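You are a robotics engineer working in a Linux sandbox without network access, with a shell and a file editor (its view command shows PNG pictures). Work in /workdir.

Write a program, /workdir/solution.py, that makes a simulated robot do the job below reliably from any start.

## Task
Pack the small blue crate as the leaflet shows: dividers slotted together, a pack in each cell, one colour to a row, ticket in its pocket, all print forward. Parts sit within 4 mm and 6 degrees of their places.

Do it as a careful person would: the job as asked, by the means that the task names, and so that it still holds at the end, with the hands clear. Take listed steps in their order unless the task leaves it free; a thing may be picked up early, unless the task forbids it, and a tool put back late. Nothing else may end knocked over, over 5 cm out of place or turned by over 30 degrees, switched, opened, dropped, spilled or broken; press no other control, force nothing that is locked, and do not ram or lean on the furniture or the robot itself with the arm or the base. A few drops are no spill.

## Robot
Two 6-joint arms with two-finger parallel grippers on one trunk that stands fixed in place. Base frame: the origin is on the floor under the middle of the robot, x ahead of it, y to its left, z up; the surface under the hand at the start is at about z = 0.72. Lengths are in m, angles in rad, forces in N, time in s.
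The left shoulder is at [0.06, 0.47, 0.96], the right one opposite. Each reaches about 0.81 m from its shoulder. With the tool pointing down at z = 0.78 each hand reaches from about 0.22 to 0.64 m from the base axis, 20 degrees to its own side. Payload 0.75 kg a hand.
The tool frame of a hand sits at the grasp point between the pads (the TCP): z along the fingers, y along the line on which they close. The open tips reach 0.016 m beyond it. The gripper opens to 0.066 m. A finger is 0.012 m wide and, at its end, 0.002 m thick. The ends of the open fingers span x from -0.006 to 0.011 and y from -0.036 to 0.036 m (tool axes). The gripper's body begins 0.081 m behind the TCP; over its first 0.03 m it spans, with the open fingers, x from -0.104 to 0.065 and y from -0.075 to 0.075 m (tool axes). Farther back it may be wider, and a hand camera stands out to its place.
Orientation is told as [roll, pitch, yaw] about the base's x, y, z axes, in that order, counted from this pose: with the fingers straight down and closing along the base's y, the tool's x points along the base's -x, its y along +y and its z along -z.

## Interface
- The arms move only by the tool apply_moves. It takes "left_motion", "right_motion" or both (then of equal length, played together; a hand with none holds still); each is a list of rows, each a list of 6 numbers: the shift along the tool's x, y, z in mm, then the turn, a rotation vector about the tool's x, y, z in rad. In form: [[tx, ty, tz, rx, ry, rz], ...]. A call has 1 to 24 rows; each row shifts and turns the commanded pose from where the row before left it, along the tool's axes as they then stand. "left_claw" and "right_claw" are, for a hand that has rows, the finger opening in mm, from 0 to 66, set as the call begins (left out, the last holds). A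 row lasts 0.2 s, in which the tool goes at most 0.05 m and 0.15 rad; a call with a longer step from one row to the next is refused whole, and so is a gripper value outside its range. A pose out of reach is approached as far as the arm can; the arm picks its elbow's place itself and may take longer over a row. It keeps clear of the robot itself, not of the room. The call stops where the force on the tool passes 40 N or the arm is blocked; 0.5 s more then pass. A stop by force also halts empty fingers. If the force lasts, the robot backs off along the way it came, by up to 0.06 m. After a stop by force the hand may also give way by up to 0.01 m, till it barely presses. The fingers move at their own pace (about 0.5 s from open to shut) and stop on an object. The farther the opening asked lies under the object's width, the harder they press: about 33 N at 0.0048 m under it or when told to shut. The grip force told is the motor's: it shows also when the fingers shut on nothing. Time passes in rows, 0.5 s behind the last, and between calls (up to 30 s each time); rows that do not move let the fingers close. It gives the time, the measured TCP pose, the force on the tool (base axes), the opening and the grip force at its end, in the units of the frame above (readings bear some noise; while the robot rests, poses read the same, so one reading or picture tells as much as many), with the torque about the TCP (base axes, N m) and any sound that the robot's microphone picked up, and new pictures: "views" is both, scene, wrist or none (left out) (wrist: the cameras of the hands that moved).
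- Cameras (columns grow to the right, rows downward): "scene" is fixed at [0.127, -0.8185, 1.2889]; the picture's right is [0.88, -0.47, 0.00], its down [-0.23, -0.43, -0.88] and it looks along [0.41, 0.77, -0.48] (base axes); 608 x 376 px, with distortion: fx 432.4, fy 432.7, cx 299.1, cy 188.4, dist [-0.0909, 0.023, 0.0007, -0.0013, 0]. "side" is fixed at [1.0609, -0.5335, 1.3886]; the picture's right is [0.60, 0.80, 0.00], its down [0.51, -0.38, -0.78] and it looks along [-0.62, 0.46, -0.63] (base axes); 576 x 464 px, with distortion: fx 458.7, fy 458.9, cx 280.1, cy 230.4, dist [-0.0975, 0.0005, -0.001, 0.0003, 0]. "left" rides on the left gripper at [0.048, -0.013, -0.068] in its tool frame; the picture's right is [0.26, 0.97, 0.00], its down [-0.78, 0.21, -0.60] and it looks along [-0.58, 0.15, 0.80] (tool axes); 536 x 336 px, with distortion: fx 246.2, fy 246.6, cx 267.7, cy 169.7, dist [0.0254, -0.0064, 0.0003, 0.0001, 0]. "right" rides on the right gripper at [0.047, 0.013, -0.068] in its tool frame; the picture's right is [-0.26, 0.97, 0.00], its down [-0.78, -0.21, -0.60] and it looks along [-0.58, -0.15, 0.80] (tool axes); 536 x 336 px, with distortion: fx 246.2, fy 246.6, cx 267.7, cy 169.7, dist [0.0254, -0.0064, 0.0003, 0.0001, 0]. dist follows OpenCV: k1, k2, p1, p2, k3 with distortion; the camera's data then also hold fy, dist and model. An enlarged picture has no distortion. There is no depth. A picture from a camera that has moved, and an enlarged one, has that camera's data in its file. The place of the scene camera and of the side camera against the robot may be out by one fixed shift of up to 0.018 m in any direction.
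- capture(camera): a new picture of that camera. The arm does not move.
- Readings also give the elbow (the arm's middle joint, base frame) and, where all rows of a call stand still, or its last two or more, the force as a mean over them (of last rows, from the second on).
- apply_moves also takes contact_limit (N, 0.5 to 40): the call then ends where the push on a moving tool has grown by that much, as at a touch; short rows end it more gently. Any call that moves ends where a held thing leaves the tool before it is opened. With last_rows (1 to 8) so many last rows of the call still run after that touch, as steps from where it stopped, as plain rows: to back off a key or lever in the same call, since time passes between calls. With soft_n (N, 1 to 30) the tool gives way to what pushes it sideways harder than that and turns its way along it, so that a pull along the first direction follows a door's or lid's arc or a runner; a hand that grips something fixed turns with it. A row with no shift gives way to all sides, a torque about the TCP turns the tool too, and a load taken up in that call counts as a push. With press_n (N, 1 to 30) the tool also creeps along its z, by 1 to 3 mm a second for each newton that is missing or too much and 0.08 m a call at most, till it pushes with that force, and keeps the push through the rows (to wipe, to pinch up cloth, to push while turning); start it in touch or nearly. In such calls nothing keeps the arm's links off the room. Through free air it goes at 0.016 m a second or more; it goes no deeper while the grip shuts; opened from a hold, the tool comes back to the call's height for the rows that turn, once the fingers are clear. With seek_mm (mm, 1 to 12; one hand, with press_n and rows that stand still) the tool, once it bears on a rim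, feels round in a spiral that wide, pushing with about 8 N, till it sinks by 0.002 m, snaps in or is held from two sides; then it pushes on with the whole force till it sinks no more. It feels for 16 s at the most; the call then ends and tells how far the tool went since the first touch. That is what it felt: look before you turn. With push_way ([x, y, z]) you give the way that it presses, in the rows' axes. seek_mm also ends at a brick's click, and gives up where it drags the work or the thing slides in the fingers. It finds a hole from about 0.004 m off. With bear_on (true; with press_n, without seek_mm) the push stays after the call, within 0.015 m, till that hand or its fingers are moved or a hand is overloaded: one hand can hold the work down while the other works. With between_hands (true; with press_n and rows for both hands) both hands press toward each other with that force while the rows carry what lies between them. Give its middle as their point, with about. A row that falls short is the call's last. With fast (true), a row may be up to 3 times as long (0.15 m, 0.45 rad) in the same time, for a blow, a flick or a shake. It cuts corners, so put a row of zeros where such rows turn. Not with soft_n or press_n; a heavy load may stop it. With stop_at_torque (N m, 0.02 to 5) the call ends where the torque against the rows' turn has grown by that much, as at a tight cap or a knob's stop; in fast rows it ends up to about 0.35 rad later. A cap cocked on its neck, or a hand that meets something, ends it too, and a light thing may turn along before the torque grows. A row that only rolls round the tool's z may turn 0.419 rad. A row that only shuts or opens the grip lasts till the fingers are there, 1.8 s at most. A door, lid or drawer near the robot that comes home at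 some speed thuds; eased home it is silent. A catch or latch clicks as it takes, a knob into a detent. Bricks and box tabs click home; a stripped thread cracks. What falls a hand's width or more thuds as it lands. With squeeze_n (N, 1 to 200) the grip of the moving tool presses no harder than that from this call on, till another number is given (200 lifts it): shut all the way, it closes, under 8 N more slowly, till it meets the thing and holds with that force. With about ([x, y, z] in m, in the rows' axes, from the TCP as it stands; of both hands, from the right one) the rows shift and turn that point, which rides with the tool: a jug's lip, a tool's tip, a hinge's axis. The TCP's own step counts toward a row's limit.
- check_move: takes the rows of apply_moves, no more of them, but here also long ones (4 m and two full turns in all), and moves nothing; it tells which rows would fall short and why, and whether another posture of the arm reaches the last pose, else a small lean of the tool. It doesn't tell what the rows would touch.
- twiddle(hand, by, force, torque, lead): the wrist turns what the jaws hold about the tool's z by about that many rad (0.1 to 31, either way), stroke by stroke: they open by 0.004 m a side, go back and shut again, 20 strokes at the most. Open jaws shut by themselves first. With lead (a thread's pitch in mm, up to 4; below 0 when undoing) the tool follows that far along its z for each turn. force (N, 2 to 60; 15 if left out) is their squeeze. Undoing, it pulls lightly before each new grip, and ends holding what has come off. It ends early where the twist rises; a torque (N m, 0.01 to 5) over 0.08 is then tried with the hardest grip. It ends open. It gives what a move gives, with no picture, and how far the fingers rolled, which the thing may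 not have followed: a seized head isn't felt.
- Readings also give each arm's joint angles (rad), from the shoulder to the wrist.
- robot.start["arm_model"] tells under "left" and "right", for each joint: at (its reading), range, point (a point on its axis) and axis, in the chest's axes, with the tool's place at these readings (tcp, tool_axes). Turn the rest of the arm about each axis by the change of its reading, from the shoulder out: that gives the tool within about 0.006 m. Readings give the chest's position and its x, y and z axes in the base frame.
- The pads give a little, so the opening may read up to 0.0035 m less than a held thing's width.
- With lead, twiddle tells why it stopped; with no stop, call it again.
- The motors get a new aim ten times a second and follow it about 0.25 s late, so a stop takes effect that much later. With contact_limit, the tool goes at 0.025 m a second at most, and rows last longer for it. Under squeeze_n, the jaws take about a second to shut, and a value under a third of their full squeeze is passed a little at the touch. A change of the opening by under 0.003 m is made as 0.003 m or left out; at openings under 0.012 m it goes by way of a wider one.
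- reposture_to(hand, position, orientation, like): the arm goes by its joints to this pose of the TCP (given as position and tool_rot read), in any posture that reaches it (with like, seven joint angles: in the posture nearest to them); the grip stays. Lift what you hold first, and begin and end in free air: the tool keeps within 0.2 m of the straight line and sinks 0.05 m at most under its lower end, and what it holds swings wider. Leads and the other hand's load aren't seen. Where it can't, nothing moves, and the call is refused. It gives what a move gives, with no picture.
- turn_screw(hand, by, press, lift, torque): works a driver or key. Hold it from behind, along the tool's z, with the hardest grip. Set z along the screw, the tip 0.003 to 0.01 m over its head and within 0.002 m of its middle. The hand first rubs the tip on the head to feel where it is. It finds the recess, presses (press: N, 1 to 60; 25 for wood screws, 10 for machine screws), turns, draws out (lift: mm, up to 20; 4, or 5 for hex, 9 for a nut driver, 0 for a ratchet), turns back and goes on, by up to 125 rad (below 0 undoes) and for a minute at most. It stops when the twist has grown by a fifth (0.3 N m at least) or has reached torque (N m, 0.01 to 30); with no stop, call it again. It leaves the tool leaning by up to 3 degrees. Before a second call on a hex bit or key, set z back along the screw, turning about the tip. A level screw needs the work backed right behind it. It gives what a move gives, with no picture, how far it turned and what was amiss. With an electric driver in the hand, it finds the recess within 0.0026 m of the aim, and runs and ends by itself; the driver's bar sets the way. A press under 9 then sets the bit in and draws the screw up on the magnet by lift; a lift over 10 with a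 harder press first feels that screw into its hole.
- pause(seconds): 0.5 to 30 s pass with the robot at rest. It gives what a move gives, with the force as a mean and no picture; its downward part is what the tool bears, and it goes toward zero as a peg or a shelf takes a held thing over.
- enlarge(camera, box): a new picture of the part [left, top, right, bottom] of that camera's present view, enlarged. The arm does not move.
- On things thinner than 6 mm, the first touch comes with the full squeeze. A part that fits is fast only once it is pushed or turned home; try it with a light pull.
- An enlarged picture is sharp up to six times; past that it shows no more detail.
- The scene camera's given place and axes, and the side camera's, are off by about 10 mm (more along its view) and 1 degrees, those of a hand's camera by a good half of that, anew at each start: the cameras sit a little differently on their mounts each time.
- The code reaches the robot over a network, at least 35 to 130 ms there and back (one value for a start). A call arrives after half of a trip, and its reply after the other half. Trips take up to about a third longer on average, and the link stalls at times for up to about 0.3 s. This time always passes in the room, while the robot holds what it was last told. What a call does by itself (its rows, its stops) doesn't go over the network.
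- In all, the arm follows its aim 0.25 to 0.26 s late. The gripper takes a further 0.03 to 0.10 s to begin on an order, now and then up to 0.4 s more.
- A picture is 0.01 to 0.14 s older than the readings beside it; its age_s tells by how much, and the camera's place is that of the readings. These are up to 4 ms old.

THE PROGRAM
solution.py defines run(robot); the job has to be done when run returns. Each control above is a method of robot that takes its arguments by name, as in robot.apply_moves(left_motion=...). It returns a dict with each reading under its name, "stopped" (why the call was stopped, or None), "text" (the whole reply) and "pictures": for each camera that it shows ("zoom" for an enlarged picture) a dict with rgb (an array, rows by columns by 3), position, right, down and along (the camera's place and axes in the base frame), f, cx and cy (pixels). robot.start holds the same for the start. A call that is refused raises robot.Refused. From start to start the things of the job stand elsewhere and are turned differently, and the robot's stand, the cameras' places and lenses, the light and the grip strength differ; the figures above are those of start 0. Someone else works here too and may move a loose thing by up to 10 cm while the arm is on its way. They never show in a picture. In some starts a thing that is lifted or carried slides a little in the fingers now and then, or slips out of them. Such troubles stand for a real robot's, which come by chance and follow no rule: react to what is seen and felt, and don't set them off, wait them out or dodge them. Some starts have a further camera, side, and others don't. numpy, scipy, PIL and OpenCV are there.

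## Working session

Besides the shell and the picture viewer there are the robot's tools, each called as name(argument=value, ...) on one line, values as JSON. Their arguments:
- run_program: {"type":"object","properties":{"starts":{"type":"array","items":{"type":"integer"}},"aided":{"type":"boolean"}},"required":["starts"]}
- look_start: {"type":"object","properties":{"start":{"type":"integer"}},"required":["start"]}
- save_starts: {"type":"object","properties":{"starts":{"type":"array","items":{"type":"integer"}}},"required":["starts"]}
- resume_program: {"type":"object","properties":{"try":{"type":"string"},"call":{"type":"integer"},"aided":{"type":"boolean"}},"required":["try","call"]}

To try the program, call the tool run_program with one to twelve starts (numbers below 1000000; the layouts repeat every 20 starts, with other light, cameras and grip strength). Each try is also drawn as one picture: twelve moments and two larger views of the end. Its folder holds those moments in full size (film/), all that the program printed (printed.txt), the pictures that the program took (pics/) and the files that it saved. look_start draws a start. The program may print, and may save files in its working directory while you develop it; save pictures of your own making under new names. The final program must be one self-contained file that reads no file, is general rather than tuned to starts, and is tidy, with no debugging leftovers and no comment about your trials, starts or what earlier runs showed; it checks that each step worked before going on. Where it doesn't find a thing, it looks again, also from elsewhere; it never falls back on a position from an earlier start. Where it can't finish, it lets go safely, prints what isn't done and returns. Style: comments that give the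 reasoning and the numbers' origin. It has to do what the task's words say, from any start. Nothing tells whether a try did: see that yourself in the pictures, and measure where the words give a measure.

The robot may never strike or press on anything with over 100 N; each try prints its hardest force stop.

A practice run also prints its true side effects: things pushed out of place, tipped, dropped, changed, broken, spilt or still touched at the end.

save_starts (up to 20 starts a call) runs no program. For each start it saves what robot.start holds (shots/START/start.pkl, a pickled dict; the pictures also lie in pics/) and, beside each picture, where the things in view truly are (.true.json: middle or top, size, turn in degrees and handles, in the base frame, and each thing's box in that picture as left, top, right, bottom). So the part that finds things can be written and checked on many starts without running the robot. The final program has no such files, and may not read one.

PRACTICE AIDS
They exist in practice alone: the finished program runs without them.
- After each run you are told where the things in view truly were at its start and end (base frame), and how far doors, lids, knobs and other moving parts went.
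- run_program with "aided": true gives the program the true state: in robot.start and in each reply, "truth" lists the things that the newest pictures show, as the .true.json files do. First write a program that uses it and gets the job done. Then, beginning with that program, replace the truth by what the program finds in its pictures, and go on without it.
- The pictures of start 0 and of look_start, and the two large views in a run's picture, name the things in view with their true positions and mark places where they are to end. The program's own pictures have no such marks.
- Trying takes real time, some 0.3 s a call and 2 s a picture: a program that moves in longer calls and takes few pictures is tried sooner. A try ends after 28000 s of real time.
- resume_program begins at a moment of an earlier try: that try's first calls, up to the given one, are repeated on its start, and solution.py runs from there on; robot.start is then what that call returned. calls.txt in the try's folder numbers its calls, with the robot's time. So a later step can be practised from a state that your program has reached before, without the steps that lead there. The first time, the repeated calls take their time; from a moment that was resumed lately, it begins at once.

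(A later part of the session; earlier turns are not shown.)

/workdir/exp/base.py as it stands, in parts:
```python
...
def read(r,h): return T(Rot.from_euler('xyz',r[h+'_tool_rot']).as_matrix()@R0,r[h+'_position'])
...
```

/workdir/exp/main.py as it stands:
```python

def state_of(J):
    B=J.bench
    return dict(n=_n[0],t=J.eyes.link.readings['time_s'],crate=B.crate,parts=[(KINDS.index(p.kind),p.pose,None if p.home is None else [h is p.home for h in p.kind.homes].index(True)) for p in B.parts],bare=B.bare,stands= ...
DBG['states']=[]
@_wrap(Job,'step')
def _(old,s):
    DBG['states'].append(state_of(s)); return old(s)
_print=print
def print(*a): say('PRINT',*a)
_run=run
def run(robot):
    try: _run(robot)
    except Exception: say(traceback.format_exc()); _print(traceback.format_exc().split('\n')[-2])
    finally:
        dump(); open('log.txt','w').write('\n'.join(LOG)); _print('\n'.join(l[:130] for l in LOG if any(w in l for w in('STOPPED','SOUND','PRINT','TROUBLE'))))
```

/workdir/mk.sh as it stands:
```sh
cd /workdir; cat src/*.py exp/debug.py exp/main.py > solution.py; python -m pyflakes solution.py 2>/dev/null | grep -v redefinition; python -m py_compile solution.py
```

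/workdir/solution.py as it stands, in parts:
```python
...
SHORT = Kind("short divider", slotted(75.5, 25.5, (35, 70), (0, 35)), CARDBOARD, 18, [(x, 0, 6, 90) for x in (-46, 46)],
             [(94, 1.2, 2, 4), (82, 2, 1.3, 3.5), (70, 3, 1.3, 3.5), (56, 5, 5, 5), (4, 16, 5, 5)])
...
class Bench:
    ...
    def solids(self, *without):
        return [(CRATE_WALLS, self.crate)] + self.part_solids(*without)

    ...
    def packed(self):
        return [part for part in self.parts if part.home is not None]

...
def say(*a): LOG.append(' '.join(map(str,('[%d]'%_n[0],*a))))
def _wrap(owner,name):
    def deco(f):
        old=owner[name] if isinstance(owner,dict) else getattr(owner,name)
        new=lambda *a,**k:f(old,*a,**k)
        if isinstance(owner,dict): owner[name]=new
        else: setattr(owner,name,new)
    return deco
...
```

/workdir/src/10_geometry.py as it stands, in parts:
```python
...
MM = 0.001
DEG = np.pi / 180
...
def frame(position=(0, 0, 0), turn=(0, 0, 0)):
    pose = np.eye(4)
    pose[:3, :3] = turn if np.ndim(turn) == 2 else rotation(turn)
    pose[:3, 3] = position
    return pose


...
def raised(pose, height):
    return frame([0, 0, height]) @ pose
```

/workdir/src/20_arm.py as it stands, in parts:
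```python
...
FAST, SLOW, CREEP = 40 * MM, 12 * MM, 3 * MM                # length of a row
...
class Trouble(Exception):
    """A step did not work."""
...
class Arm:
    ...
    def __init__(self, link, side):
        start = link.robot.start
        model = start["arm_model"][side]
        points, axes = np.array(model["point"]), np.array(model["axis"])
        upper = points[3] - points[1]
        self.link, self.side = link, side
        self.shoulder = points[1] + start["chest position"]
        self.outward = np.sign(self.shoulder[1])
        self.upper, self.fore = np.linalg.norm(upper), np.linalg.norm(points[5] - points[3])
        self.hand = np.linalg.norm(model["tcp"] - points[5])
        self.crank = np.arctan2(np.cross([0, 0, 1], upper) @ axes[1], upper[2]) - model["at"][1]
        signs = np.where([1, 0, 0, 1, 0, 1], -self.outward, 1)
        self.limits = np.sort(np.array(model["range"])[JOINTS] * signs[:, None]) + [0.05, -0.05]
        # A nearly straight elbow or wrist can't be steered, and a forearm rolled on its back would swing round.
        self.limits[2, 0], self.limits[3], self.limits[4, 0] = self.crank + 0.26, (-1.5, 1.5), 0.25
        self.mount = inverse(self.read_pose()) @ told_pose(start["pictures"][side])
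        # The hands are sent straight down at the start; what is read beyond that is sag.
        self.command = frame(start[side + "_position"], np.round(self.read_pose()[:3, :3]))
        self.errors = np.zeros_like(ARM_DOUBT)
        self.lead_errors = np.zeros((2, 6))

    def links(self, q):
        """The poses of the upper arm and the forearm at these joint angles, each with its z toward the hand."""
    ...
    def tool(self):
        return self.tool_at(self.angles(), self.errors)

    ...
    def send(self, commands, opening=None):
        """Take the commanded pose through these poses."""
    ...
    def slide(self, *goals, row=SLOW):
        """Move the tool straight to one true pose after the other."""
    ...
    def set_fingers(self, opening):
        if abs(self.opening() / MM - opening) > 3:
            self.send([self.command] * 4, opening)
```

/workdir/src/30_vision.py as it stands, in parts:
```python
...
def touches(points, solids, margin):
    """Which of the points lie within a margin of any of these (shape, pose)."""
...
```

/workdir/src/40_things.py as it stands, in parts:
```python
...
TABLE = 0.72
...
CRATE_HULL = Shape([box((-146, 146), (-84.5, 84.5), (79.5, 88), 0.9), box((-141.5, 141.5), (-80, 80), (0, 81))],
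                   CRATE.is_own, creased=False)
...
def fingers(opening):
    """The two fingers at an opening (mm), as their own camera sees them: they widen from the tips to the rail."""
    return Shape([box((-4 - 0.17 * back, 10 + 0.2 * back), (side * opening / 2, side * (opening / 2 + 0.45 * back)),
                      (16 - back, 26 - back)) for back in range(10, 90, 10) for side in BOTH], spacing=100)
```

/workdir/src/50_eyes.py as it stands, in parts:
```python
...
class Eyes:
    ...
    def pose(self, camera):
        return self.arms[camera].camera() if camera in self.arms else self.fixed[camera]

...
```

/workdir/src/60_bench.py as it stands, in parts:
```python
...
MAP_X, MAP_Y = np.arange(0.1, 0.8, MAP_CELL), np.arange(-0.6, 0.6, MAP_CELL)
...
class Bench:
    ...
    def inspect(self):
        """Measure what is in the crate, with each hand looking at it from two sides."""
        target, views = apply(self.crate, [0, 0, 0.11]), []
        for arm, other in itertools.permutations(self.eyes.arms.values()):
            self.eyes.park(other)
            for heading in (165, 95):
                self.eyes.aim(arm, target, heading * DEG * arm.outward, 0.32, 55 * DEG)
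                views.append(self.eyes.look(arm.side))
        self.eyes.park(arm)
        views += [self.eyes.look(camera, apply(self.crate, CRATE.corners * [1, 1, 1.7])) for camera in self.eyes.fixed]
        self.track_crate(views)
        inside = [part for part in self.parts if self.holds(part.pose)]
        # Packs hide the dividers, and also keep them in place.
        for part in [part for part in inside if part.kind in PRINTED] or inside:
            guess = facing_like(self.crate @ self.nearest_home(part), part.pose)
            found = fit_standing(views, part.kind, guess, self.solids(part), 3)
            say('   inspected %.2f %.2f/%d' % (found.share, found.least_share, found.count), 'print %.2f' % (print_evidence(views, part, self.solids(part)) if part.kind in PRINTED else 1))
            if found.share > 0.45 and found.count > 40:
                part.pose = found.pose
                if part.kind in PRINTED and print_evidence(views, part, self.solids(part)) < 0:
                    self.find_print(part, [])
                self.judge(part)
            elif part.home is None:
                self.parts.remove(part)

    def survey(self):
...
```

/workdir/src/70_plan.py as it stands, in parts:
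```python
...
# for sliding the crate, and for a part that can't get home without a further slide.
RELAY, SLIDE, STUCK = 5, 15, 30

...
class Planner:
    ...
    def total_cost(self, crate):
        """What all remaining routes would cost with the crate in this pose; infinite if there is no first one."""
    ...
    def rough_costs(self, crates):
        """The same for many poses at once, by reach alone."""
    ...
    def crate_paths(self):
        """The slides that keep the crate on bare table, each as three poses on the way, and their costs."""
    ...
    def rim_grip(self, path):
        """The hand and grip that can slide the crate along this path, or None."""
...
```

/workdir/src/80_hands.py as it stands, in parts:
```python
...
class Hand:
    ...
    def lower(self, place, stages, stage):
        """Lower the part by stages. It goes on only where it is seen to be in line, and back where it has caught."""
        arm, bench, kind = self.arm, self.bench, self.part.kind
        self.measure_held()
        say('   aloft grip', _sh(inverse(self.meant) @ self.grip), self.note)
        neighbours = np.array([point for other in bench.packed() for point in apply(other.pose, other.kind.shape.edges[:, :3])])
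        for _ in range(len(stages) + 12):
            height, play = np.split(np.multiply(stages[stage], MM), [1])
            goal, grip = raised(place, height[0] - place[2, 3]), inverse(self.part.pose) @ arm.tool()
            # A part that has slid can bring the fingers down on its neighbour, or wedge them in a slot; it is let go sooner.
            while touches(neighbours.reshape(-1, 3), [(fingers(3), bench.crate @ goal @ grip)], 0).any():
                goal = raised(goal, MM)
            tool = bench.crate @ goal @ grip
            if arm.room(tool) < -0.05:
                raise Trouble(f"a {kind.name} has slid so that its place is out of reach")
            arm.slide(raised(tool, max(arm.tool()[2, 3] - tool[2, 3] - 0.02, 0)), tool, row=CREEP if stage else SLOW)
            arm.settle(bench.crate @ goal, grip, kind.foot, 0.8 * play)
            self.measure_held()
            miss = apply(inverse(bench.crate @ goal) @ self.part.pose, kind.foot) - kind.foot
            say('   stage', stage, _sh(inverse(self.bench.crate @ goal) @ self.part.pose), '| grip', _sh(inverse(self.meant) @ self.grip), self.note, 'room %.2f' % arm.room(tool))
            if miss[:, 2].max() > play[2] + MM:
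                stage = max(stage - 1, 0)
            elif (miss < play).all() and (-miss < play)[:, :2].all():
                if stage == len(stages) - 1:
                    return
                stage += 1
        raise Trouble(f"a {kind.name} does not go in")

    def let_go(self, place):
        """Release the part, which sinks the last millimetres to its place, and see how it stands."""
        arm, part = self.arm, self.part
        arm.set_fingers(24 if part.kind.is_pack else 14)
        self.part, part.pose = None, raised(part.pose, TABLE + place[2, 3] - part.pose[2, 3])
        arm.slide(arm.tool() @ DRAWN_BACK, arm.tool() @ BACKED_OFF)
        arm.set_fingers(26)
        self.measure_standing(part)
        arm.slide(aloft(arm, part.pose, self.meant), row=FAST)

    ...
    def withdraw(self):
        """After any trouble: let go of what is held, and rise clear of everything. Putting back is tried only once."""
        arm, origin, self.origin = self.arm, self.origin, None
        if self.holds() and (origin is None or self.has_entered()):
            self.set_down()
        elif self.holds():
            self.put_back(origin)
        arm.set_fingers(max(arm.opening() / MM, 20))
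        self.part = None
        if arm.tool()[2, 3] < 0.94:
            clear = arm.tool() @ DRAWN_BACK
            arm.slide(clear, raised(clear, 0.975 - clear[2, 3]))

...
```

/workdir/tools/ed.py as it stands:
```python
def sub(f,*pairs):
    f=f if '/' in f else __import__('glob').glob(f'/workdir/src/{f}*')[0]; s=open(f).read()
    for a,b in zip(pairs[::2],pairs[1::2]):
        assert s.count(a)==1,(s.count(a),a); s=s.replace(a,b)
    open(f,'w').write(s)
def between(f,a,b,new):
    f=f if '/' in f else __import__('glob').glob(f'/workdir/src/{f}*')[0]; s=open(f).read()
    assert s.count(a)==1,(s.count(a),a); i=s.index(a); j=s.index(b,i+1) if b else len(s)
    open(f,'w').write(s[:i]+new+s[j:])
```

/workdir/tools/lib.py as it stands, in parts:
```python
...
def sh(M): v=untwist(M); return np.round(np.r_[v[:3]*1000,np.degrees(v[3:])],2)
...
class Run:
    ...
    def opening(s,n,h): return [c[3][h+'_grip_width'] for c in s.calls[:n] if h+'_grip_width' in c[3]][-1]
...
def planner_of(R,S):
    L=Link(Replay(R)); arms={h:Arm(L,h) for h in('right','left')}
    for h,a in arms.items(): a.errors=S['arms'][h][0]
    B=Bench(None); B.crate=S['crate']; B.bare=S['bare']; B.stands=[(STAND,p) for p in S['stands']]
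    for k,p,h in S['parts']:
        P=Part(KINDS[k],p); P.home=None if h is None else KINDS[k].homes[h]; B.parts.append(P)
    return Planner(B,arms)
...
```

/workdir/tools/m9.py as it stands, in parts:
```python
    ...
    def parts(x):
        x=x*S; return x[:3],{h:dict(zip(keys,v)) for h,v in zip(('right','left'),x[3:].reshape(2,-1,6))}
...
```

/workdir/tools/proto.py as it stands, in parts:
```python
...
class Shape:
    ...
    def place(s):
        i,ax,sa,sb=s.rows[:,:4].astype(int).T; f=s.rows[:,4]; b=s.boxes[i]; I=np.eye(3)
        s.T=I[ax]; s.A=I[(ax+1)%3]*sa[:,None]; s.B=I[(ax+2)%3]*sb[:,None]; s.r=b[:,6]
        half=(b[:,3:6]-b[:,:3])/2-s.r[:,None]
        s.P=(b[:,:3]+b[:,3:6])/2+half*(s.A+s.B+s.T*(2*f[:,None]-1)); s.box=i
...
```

View /workdir/runs/019_start203/film.png

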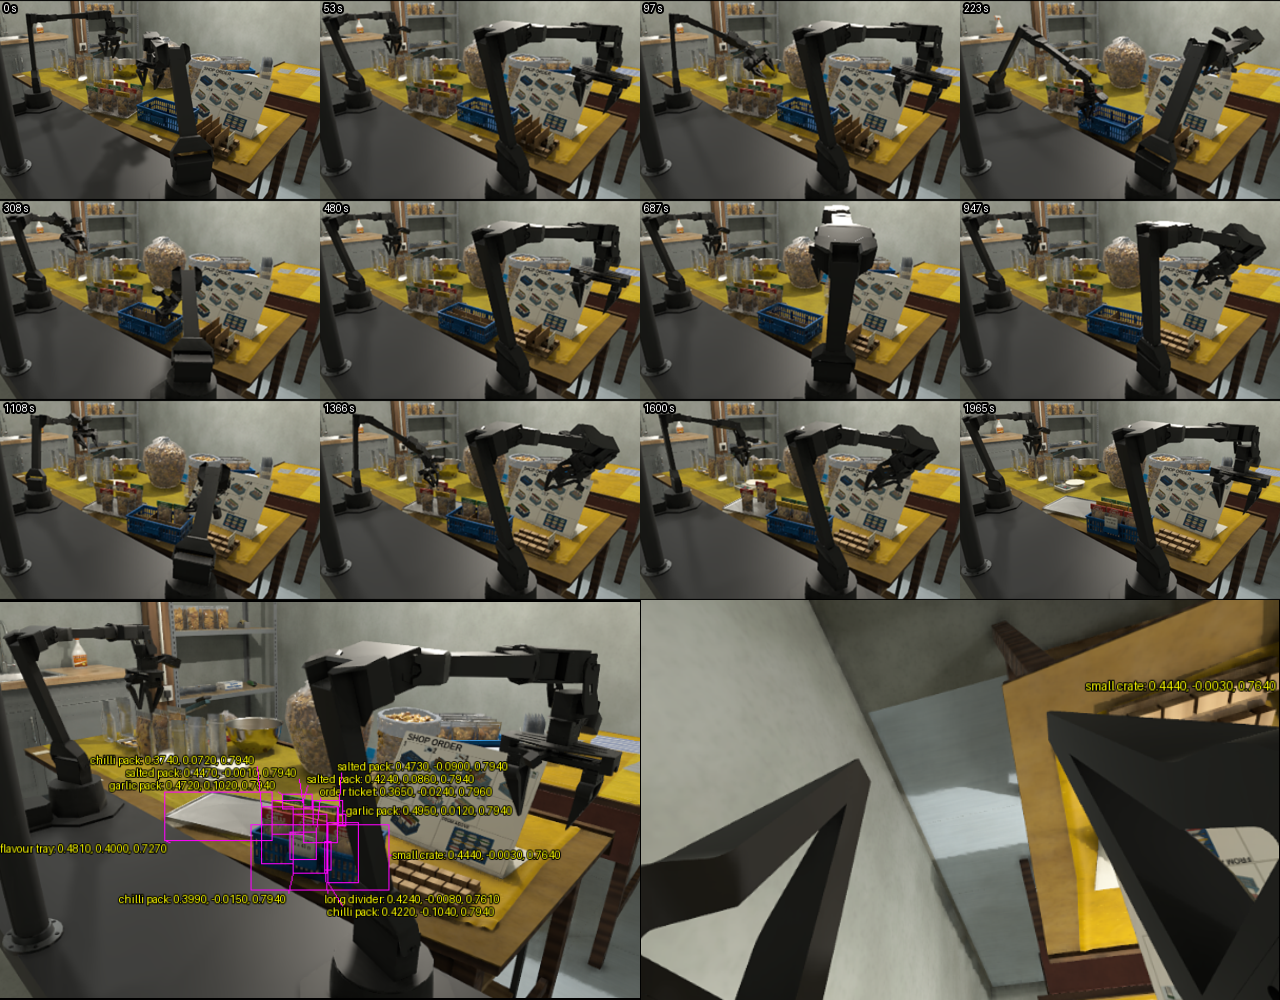

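```bash
cd /workdir/tools; cat x4.py; python - <<'EOF'
from lib import *
R=Run('019_start203')
for n,name,k,r in R.D['calls']:
    if 285<=n<=325 and name=='apply_moves':
        print(n,[a for a in k], k.get('right_claw'), np.round(r['right_position'],4), r['right_grip_width'], r['right_grip_force'], np.round(r['right_contact_force']))
R=Run('019_start212')
print(open('/workdir/runs/019_start212/log.txt').read().split('offcentre')[1][:1300])
EOF
ls /workdir/runs/019_start203/pics | awk -F_ '$1>=292 && $1<=312' | grep png
```

```text
from lib import *
R=Run(sys.argv[1]); h=sys.argv[2]; n0,n1=int(sys.argv[3]),int(sys.argv[4])
L=Link(Replay(R)); a=Arm(L,h); a.errors=R.D['states'][0]['arms'][h][0]
print('lead_errors',[S['arms'][h][1]*1000 for S in R.D['states'] if S['n']<=n0][-1], 'crank',a.crank)
cmd=a.command; lastq=None
for n,name,k,r in R.calls:
    L.readings.update(r)
    if h+'_motion' not in k: continue
    C=[]
    for row in k[h+'_motion']: cmd=cmd@twist(np.r_[np.array(row[:3])*MM,row[3:]]); C.append(cmd)
    if r['stopped']: cmd=a.read_pose()
    q=a.angles()
    if n0<=n<=n1:
        qf=a.backward(C[-1]); qc=a.backward(C[-2]) if len(C)>1 else qf
        print(n,len(C),'q',q[[1,2,4]].round(2),'cmd-q0',((qc-lastq)*1000).round().astype(int),'moved',((q-lastq)*1000).round().astype(int),'cmd-q',((qc-q)*1000).round().astype(int),'rest-q',((qf-q)*1000).round().astype(int)[1:3],(a.tool()[:3,3]*1000).round(1))
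    lastq=q
289 ['right_motion'] None [0.46 0.01 0.84] 0.0023 33.0 [-2. -2. -1.]
294 ['right_motion'] None [0.46 0.01 0.81] 0.0023 33.4 [-2. -3. -1.]
299 ['right_motion', 'right_claw'] 14 [0.46 0.01 0.81] 0.005 0.0 [-1. -1. -1.]
300 ['right_motion'] None [0.46 0.01 0.87] 0.0052 0.0 [-4. -4. -2.]
301 ['right_motion', 'right_claw'] 26 [0.46 0.01 0.87] 0.0052 0.0 [3. 3. 0.]
306 ['right_motion'] None [0.44 0.   0.94] 0.0054 0.0 [-3. -6. -3.]
307 ['right_motion', 'right_claw'] 20 [0.44 0.01 0.95] 0.0058 0.1 [-1. -4. -2.]
308 ['left_motion'] None [0.44 0.01 0.95] 0.0059 0.1 [-1. -1. -1.]
309 ['right_motion'] None [0.31 0.01 1.03] 0.0059 0.1 [ 5. 11.  2.]
310 ['right_motion'] None [0.32 0.01 1.03] 0.0059 0.1 [-1. -2. -2.]
311 ['right_motion', 'right_claw'] 66 [0.31 0.01 1.03] 0.0061 0.0 [2. 3. 1.]
313 ['right_motion'] None [ 0.43 -0.07  1.03] 0.0061 0.1 [3. 3. 1.]
314 ['right_motion', 'right_claw'] 66 [ 0.43 -0.07  1.03] 0.0061 0.0 [2. 2. 2.]
316 ['right_motion'] None [ 0.32 -0.55  1.06] 0.0063 0.0 [-1. -1. -1.]
317 ['left_motion'] None [ 0.32 -0.55  1.06] 0.0065 0.1 [ 0.  0. -1.]
319 ['left_motion'] None [ 0.32 -0.55  1.06] 0.0065 0.1 [-1. -0. -0.]
321 ['left_motion'] None [ 0.32 -0.55  1.06] 0.0067 0.0 [ 0.  0. -1.]
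324 ['right_motion'] None [ 0.26 -0.16  1.08] 0.0067 0.0 [-0.  1. -0.]
325 ['right_motion', 'right_claw'] 66 [ 0.26 -0.16  1.08] 0.0067 0.0 [-0.  0. -1.]

[239]    aloft grip -20.6 0.0 -4.0 0.0 0.3 0.0 0.80 0.57/472 0.74/476 0.76/881 0.87/1157 0.78/1048
[244]    stage 0 -0.9 0.3 0.4 0.0 -0.1 -0.0 | grip -20.2 0.0 -4.2 0.0 0.1 0.0 0.81 0.55/460 0.82/320 0.78/903 0.86/1133 0.81/1102 room 0.55
[249]    stage 1 -0.2 0.4 -0.2 0.0 -0.2 0.0 | grip -20.2 0.0 -4.2 0.0 0.1 0.0 0.86 0.66/476 0.83/267 0.77/883 0.85/1127 0.80/1098 room 0.53
[254]    stage 2 0.1 0.8 -0.4 0.1 -0.1 -0.0 | grip -20.4 0.0 -4.1 0.0 0.1 0.0 0.88 0.59/423 0.83/224 0.76/883 0.85/1112 0.81/1079 room 0.51
[259]    stage 3 1.0 -0.8 -0.1 0.0 -0.3 -0.0 | grip -20.3 0.0 -3.8 0.0 0.2 0.0 0.89 0.54/330 0.82/182 0.78/904 0.84/1089 0.80/1039 room 0.49
[264]    stage 4 0.5 -0.0 -0.2 0.0 -0.3 -0.1 | grip -20.2 0.0 -3.7 0.0 0.3 0.0 0.92 0.50/234 0.81/100 0.76/877 0.83/1044 0.80/1002 room 0.45
[271]    stands 1.2 0.3 0.3 -0.0 0.2 0.1 0.96 0.76/288
[272]    judged short divider 0.12 [ 1.5  0.1  0.3  0.  -0.1 -0. ]
[272] short divider right from 376.4 -354.8 729.0 0.0 -0.1 9.4 to 46.0 0.0 6.0 0.0 0.0 90.0 grip 0.0 0.0 62.0 0.0 180.0 0.0
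[275]    stands -0.1 -0.8 0.0 -0.0 0.1 0.0 1.00 1.00/30
[279] TROUBLE INJECT ('entered', 3)
[283]    aloft grip -0.7 0.0 -2.5 0.0 -0.1 0.0 0.80 0.58/439 0.73/415 0.76/870 0.88/1148 0.80/1059
[288]    stage 0 -0.2 1.2 0.9 0.3 -0.1 0.2 | grip -0.4 0.0 -3
293_right.png
301_right.png
302_zoom.png
303_zoom.png
304_zoom.png
308_right.png
309_zoom.png
310_zoom.png
311_zoom.png
```

```bash
cd /workdir/tools; python - <<'EOF'
from lib import *
import re, collections
op=collections.defaultdict(list); ins=[]
for d in sorted(glob.glob('/workdir/runs/01[5789]_*')):
    R=Run(d.split('/')[-1])
    for n,name,k,r in R.D['calls']:
        for h in ('left','right'):
            if h+'_claw' in k: op[round(k[h+'_claw'])].append((round(r[h+'_grip_width']*1000,1),R.start,n))
    for l in open(d+'/log.txt'):
        m=re.search(r'\[(\d+)\]\s+inspected (\S+) (\S+)/(\d+)',l)
        if m: ins.append((float(m[2]),int(m[4]),R.start,int(m[1])))
for k,v in sorted(op.items()):
    v.sort(); print(k,len(v),v[:7],'...',v[len(v)//2][0],v[-3:])
ins.sort(); print(len(ins),ins[:40])
R=Run('019_start203')
for n,name,k,r in R.D['calls']:
    if 285<=n<=300 and name=='apply_moves': print(n,r['right_position'])
EOF
```

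```text
0 613 [(1.0, 153, 925), (1.0, 186, 595), (1.2, 142, 794), (1.2, 168, 834), (1.2, 174, 724), (1.2, 176, 1019), (1.2, 179, 735)] ... 3.1 [(6.7, 177, 85), (6.7, 203, 373), (6.8, 160, 84)]
14 146 [(5.0, 203, 299), (13.6, 153, 126), (13.6, 153, 186), (13.6, 153, 235), (13.6, 153, 279), (13.6, 186, 117), (13.6, 186, 151)] ... 13.9 [(14.4, 177, 850), (14.4, 183, 800), (14.4, 212, 901)]
20 8 [(5.8, 203, 307), (19.8, 203, 216), (19.8, 203, 435), (19.8, 212, 186), (19.8, 212, 317), (20.2, 203, 576), (20.2, 203, 1034)] ... 19.8 [(20.2, 203, 576), (20.2, 203, 1034), (20.2, 212, 845)]
24 448 [(23.5, 147, 329), (23.5, 147, 364), (23.5, 147, 392), (23.5, 147, 427), (23.5, 147, 454), (23.5, 147, 490), (23.5, 147, 519)] ... 24.1 [(24.4, 183, 699), (24.4, 183, 724), (24.4, 183, 755)]
26 534 [(5.2, 203, 301), (25.4, 145, 686), (25.5, 143, 321), (25.5, 153, 620), (25.5, 153, 702), (25.5, 153, 726), (25.5, 160, 746)] ... 25.9 [(26.4, 145, 923), (26.4, 147, 934), (26.5, 150, 880)]
30 21 [(29.4, 177, 89), (29.5, 203, 376), (29.6, 160, 89), (29.9, 143, 81), (29.9, 160, 76), (30.0, 171, 77), (30.0, 179, 79)] ... 30.0 [(30.3, 183, 165), (30.3, 183, 181), (30.4, 143, 111)]
66 398 [(6.1, 203, 311), (6.1, 203, 314), (6.7, 203, 325), (6.7, 203, 328), (6.8, 203, 331), (6.8, 203, 334), (65.3, 145, 638)] ... 65.9 [(66.1, 203, 786), (66.1, 203, 1038), (66.1, 203, 1099)]
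1082 [(0.01, 2, 203, 451), (0.02, 1, 203, 323), (0.05, 13, 203, 451), (0.1, 41, 203, 323), (0.51, 238, 168, 887), (0.52, 246, 168, 825), (0.55, 263, 168, 785), (0.56, 245, 146, 769), (0.58, 268, 146, 769), (0.58, 321, 142, 861), (0.6, 232, 146, 769), (0.6, 323, 176, 1074), (0.62, 287, 176, 1074), (0.62, 305, 168, 887), (0.62, 338, 203, 994), (0.62, 347, 162, 719), (0.63, 312, 168, 785), (0.63, 364, 160, 796), (0.63, 366, 143, 937), (0.64, 248, 168, 825), (0.64, 251, 168, 887), (0.64, 323, 203, 1110), (0.64, 328, 143, 890), (0.64, 341, 203, 1049), (0.64, 354, 176, 1012), (0.64, 362, 162, 779), (0.65, 314, 168, 825), (0.65, 332, 143, 937), (0.65, 637, 176, 194), (0.65, 657, 176, 216), (0.66, 244, 178, 652), (0.66, 245, 178, 832), (0.66, 246, 178, 2368), (0.66, 247, 178, 2230), (0.66, 313, 176, 872), (0.66, 318, 203, 1110), (0.66, 332, 203, 1049), (0.66, 386, 143, 890), (0.67, 248, 178, 1453), (0.67, 248, 178, 2299)]
289 [0.4578, 0.0064, 0.8368]
294 [0.4576, 0.0061, 0.8099]
299 [0.4578, 0.0066, 0.811]
300 [0.4582, 0.0059, 0.8698]
```

View /workdir/runs/019_start203/pics/301_right.png

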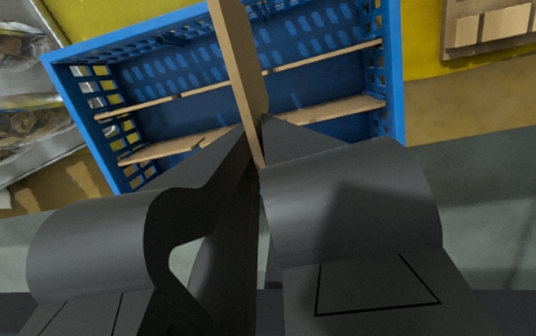

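```bash
cd /workdir/tools; python - <<'EOF'
from ed import *
sub('20','''        self.lead_errors = np.zeros((2, 6))
''','''        self.lead_errors = np.zeros((2, 6))
        self.opening_asked = round(self.opening() / MM)
''','''        if abs(self.opening() / MM - opening) > 3:
            self.send([self.command] * 4, opening)
''','''        """Ask for an opening (mm); tells whether the fingers have got there."""
        if opening != self.opening_asked or abs(self.opening() / MM - opening) > 3:
            self.opening_asked = opening
            self.send([self.command] * 4, opening)
        return abs(self.opening() / MM - opening) < 3
''')
sub('80','''[(fingers(3), bench.crate @ goal @ grip)], 0).any():''','''[(fingers(3), bench.crate @ goal @ grip)], 2 * MM).any():''',
'''    def let_go(self, place):
        """Release the part, which sinks the last millimetres to its place, and see how it stands."""
        arm, part = self.arm, self.part
        arm.set_fingers(24 if part.kind.is_pack else 14)
        self.part, part.pose = None, raised(part.pose, TABLE + place[2, 3] - part.pose[2, 3])
''','''    def release(self, opening):
        """Open the fingers. Jammed in a divider's slot they would take it along, so then they rise and try again."""
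        for _ in range(6):
            if self.arm.set_fingers(opening):
                self.part = None
                return
            self.arm.set_fingers(0)
            self.arm.slide(raised(self.arm.tool(), 5 * MM), row=CREEP)
        raise Trouble(f"the {self.arm.side} hand does not open")

    def let_go(self, place):
        """Release the part, which sinks the last millimetres to its place, and see how it stands."""
        arm, part = self.arm, self.part
        self.release(24 if part.kind.is_pack else 14)
        part.pose = raised(part.pose, TABLE + place[2, 3] - part.pose[2, 3])
''','''        arm.set_fingers(max(arm.opening() / MM, 20))
        self.part = None
''','''        if arm.opening() < 14 * MM:
            self.release(14)
        self.part = None
''')
sub('60','''            elif part.home is None:
                self.parts.remove(part)
''','''            elif part.home is None or (found.share < 0.2 and len(found.matched) > 100):     # in plain view, yet unseen
                self.parts.remove(part)
''')
EOF
cat > z1.py <<'EOF'
from lib import *
lay,a,r=int(sys.argv[1]),135,float(sys.argv[2]); rng=np.random.default_rng(1)
for d in sorted(glob.glob('/workdir/runs/01[578]_*'))[::-1]:
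    R=Run(d.split('/')[-1])
    if R.start%20==lay: break
S=R.D['states'][0]; P=planner_of(R,S); B=P.bench
C=frame([r*np.cos(a*DEG),r*np.sin(a*DEG),0])@S['crate']
B.bare=S['bare']|touches(np.array([[x,y,TABLE] for x in MAP_X for y in MAP_Y]),[(CRATE_HULL,C)],.012).reshape(len(MAP_X),-1)
B.crate=C; print(sh(C))
paths,costs=P.crate_paths(); print(len(paths),'paths; total',P.total_cost(C))
if len(paths):
    rough=costs+P.rough_costs(paths[:,-1]); o=np.argsort(rough)
    for k in o[:200:20]: print(sh(paths[k,-1])[[0,1,5]].round(),rough[k].round(1),P.rim_grip(paths[k]) is not None,P.total_cost(paths[k,-1]))
import inspect; print(inspect.getsource(map_pic))
EOF
cd ..; sh mk.sh; cd tools; python z1.py 19 .06; python z1.py 15 .1
```

```text
[ 380.5    51.84  720.      0.      0.   -176.8 ]
234 paths; total 48.942962932172335
[ 392.   28. -169.] 47.4 True 32.27116501202389
[416. -44. 175.] 58.1 True 40.43421078347876
[ 392.   52. -169.] 69.6 True 53.89811373139479
[ 416.    4. -177.] 76.8 True 60.196754462597156
[392.  64. 175.] 91.0 True 74.54030967366327
[ 404.   76. -177.] 95.7 True 128.53508868807785
[416.  76. 175.] 102.4 True 85.53893290113612
[404.  88. 167.] 119.0 True inf
[416.  52. 159.] 121.4 True inf
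[428.  76. 175.] 125.0 True inf
def map_pic(B,extra=()):
    im=cv2.resize(np.dstack([B.bare*np.uint8(200)]*3),None,fx=4,fy=4,interpolation=cv2.INTER_NEAREST)
    for (s,p),c in [(x,(255,0,0)) for x in B.solids()]+[((CRATE_HULL,x),(0,160,0)) for x in extra]:
        P=apply(p,s.corners[[0,2,6,4]]); cv2.polylines(im,[((P[:,1::-1]-[MAP_Y[0],MAP_X[0]])/MAP_CELL*4+2).astype(np.int32)],True,c,1)
    return im[::-1,::-1].copy()

[379.87   3.7  720.     0.     0.   177.16]
356 paths; total 48.646363567843295
[ 392.    4. -175.] 44.7 True 33.174461670445545
[ 404.  -44. -167.] 58.3 True 41.55831498571672
[ 416.  -56. -167.] 62.1 True 44.13375231503367
[ 428.  -20. -159.] 64.8 True 50.10313801915791
[ 392.   16. -175.] 66.6 True 53.26795725714939
[ 452. -104.  161.] 68.3 True 47.24501708427637
[ 452. -116.  161.] 69.7 True 48.1942673666196
[ 428.  -92. -167.] 70.6 True 49.799095958207445
[ 452.  -32. -167.] 71.4 True 56.52822023253538
[404. -44. 153.] 72.5 True 54.505390701774374
def map_pic(B,extra=()):
    im=cv2.resize(np.dstack([B.bare*np.uint8(200)]*3),None,fx=4,fy=4,interpolation=cv2.INTER_NEAREST)
    for (s,p),c in [(x,(255,0,0)) for x in B.solids()]+[((CRATE_HULL,x),(0,160,0)) for x in extra]:
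        P=apply(p,s.corners[[0,2,6,4]]); cv2.polylines(im,[((P[:,1::-1]-[MAP_Y[0],MAP_X[0]])/MAP_CELL*4+2).astype(np.int32)],True,c,1)
    return im[::-1,::-1].copy()
```

```bash
cd /workdir/tools; python - <<'EOF'
from ed import *
sub('70','RELAY, SLIDE, STUCK = 5, 15, 30','RELAY, SLIDE, STUCK = 5, 15, 60')
EOF
cd ..; sh mk.sh; cd tools; (timeout 560 python y9.py "[15,19,3,0,17]" > /tmp/a.txt &  timeout 560 python y9.py "[11,16,12,18,6]" > /tmp/b.txt; wait); cat /tmp/a.txt /tmp/b.txt
```

```text
3 [562.  45. -83.] 15/6:2s2r 55/8:1s2r 95/4:1s2r 135/6:2s2r 175/10:1s1r 215/10:1s2r 255/6:2s2r 295/6:2s1r 335/6:3s2r 165s
19 [ 423.    9. -177.] 95/10:1s0r 135/6:1s1r 175/4:1s1r 215/4:0s1r 255/8:1s0r 295/4:1s1r 98s
17 [ 361. -129.   -7.] 15/6:1s1r 55/10:0s3r 95/10:0s1r 135/4:0s3r 255/6:0s8r 295/6:1s0r 335/6:1s1r 103s
15 [451. -67. 177.] 15/6:1s1r 55/10:1s1r 95/8:1s0r 135/10:1s1r 175/6:0s3r 215/6:0s6r 255/10:0s9r 295/10:0s8r 335/6:1s0r 78s
12 [ 348.  -34. -174.] 95/8:1s0r 135/4:0s0r 255/8:1s0r 295/4:1s0r 47s
6 [418. -13. -87.] 15/4:1s0r 55/4:1s0r 135/4:0s0r 175/10:0s0r 215/10:0s1r 255/4:0s3r 295/4:1s0r 335/6:1s0r 81s
18 [411.  34.   7.] 15/6:1s0r 55/6:1s0r 95/4:1s0r 135/6:0s0r 175/4:0s0r 215/4:0s0r 255/10:1s0r 295/10:1s0r 335/6:1s0r 88s
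16 [369. -10. -83.] 15/10:1s0r 55/4:0s0r 135/4:0s0r 175/10:0s0r 215/8:0s0r 255/4:0s1r 295/4:0s2r 335/10:1s0r 80s
11 [475.  38. -82.] 15/10:1s0r 55/4:1s0r 95/4:1s0r 135/4:1s0r 175/10:1s0r 215/10:0s1r 255/4:1s0r 295/4:1s0r 335/8:1s0r 101s
```

```bash
cd /workdir; cat > exp/inject3.py <<'EOF'
_F=dict(done=set(),off=False)
def _once(k):
    if k in _F['done']: return False
    _F['done'].add(k); say('TROUBLE INJECT',k); return True
@_wrap(globals(),'touches')
def _(old,points,solids,margin):
    r=old(points,solids,margin)
    return r&False if _F['off'] and len(solids)==1 and solids[0][0] is fingers(3) else r
@_wrap(Hand,'measure_standing')
def _(old,s,part):
    old(s,part); n=len(s.bench.packed())
    if part.kind is SHORT and _once(('offcentre',n)): part.pose=part.pose@frame([.021,0,0]); _F['off']=n==3
@_wrap(Job,'step')
def _(old,s):
    old(s)
    if len(s.bench.packed())>=4: s.steps=99
EOF
sh mk.sh; cat exp/inject3.py >> solution.py; python -m py_compile solution.py
```

```text
(no output)
```

run_program(starts=[203,192])

```text
start 203: the program ran to its end; ended at 1233 s after 596 calls; force stops 0; side effects: long card is still touched; short card is still touched; picture: runs/020_start203/film.png
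truly, at the start (base frame, m): small crate middle [0.553, 0.045, 0.764], turned -83.0 degrees; long divider middle [0.526, -0.178, 0.765], turned 5.0 degrees; short divider middle [0.532, -0.258, 0.765], turned 5.0 degrees; long divider middle [0.529, -0.218, 0.765], turned 5.0 degrees; short divider middle [0.536, -0.297, 0.765], turned 5.0 degrees; order ticket middle [0.539, -0.338, 0.766], turned 5.0 degrees; garlic pack middle [0.481, 0.4, 0.794], turned -73.0 degrees; garlic pack middle [0.588, 0.323, 0.794], turned -72.0 degrees; garlic pack middle [0.373, 0.477, 0.794], turned -75.0 degrees; salted pack middle [0.521, 0.526, 0.794], turned -69.0 degrees; salted pack middle [0.44, 0.274, 0.794], turned -70.0 degrees; salted pack middle [0.447, 0.502, 0.794], turned -72.0 degrees; chilli pack middle [0.407, 0.376, 0.794], turned -69.0 degrees; chilli pack middle [0.514, 0.299, 0.794], turned -75.0 degrees; chilli pack middle [0.555, 0.425, 0.794], turned -70.0 degrees; flavour tray middle [0.481, 0.4, 0.727], turned -72.0 degrees
truly, at the end (base frame, m): small crate middle [0.441, -0.009, 0.764], turned -73.0 degrees; long divider middle [0.47, 0.0, 0.796], turned 108.0 degrees; short divider middle [0.459, -0.052, 0.793], turned 17.0 degrees; long divider middle [0.421, -0.016, 0.761], turned 108.0 degrees; short divider middle [0.431, 0.036, 0.796], turned 17.0 degrees; order ticket middle [0.539, -0.34, 0.766], turned 5.0 degrees; garlic pack middle [0.481, 0.4, 0.794], turned -73.0 degrees; garlic pack middle [0.588, 0.323, 0.794], turned -72.0 degrees; garlic pack middle [0.373, 0.477, 0.794], turned -75.0 degrees; salted pack middle [0.521, 0.526, 0.794], turned -69.0 degrees; salted pack middle [0.44, 0.274, 0.794], turned -70.0 degrees; salted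 pack middle [0.447, 0.502, 0.794], turned -72.0 degrees; chilli pack middle [0.407, 0.376, 0.794], turned -69.0 degrees; chilli pack middle [0.514, 0.299, 0.794], turned -75.0 degrees; chilli pack middle [0.555, 0.425, 0.794], turned -70.0 degrees; divider stand middle [0.533, -0.259, 0.734], turned -85.0 degrees
truly, parts that move: bench scale tare button slides from 0 (shut) to 2 (open) mm: -0 at the start, -0 to -0 on the way, -0 at the end
[249] TROUBLE INJECT ('offcentre', 2)
[294] TROUBLE INJECT ('offcentre', 3)
[411] TROUBLE a short divider has slid so that its place is out of reach
[411] PRINT Setback: a short divider has slid so that its place is out of reach.
[431] PRINT Setback: the right hand does not open.
[451] PRINT Setback: the right hand does not open.
[472] PRINT Setback: the right hand does not open.
[494] PRINT Setback: the right hand does not open.
[518] PRINT Setback: the right hand does not open.
[542] PRINT Setback: the right hand does not open.
[570] PRINT Setback: the right hand does not open.
[596] PRINT The hands may not be clear: the right hand does not open.
[596] PRINT Not done. Not in place: 1 x short divider, 3 x green pack, 3 x yellow pack, 3 x red pack, 1 x ticket.

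start 192: the program ran to its end; ended at 753 s after 426 calls; force stops 0; side effects: none; picture: runs/020_start192/film.png
truly, at the start (base frame, m): small crate middle [0.348, -0.026, 0.764], turned -174.0 degrees; long divider middle [0.365, -0.272, 0.765], turned 10.0 degrees; short divider middle [0.378, -0.351, 0.765], turned 10.0 degrees; long divider middle [0.371, -0.312, 0.765], turned 10.0 degrees; short divider middle [0.384, -0.39, 0.765], turned 10.0 degrees; order ticket middle [0.391, -0.431, 0.766], turned 10.0 degrees; garlic pack middle [0.336, 0.302, 0.794], turned -76.0 degrees; garlic pack middle [0.439, 0.22, 0.794], turned -74.0 degrees; garlic pack middle [0.232, 0.384, 0.794], turned -77.0 degrees; salted pack middle [0.382, 0.426, 0.794], turned -71.0 degrees; salted pack middle [0.289, 0.178, 0.794], turned -73.0 degrees; salted pack middle [0.307, 0.405, 0.794], turned -74.0 degrees; chilli pack middle [0.26, 0.281, 0.794], turned -71.0 degrees; chilli pack middle [0.364, 0.199, 0.794], turned -77.0 degrees; chilli pack middle [0.411, 0.323, 0.794], turned -73.0 degrees; flavour tray middle [0.336, 0.302, 0.727], turned -74.0 degrees
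truly, at the end (base frame, m): small crate middle [0.348, -0.025, 0.764], turned -174.0 degrees; long divider middle [0.352, -0.055, 0.761], turned -174.0 degrees; short divider middle [0.395, -0.025, 0.761], turned -84.0 degrees; long divider middle [0.347, -0.005, 0.761], turned -174.0 degrees; short divider middle [0.303, -0.034, 0.761], turned -84.0 degrees; order ticket middle [0.391, -0.432, 0.766], turned 9.0 degrees; garlic pack middle [0.336, 0.302, 0.794], turned -76.0 degrees; garlic pack middle [0.439, 0.22, 0.794], turned -74.0 degrees; garlic pack middle [0.447, -0.072, 0.794], turned -175.0 degrees; salted pack middle [0.382, 0.426, 0.794], turned -71.0 degrees; salted pack middle [0.289, 0.178, 0.794], turned -73.0 degrees; salted pack middle [0.307, 0.405, 0.794], turned -74.0 degrees; chilli pack middle [0.26, 0.281, 0.794], turned -71.0 degrees; chilli pack middle [0.364, 0.199, 0.794], turned -77.0 degrees; chilli pack middle [0.411, 0.323, 0.794], turned -73.0 degrees; bench scale tare button middle [0.474, 0.579, 0.747], slid to -0.0 (shut 0.0, open 0.002)
truly, parts that move: bench scale tare button slides from 0 (shut) to 2 (open) mm: -0 at the start, -0 to -0 on the way, -0 at the end
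[213] TROUBLE INJECT ('offcentre', 2)
[257] TROUBLE INJECT ('offcentre', 3)
[309] TROUBLE the crate is not where it was
[309] PRINT Setback: the crate is not where it was.
[426] PRINT Not done. Not in place: 2 x green pack, 3 x yellow pack, 3 x red pack, 1 x ticket.
```

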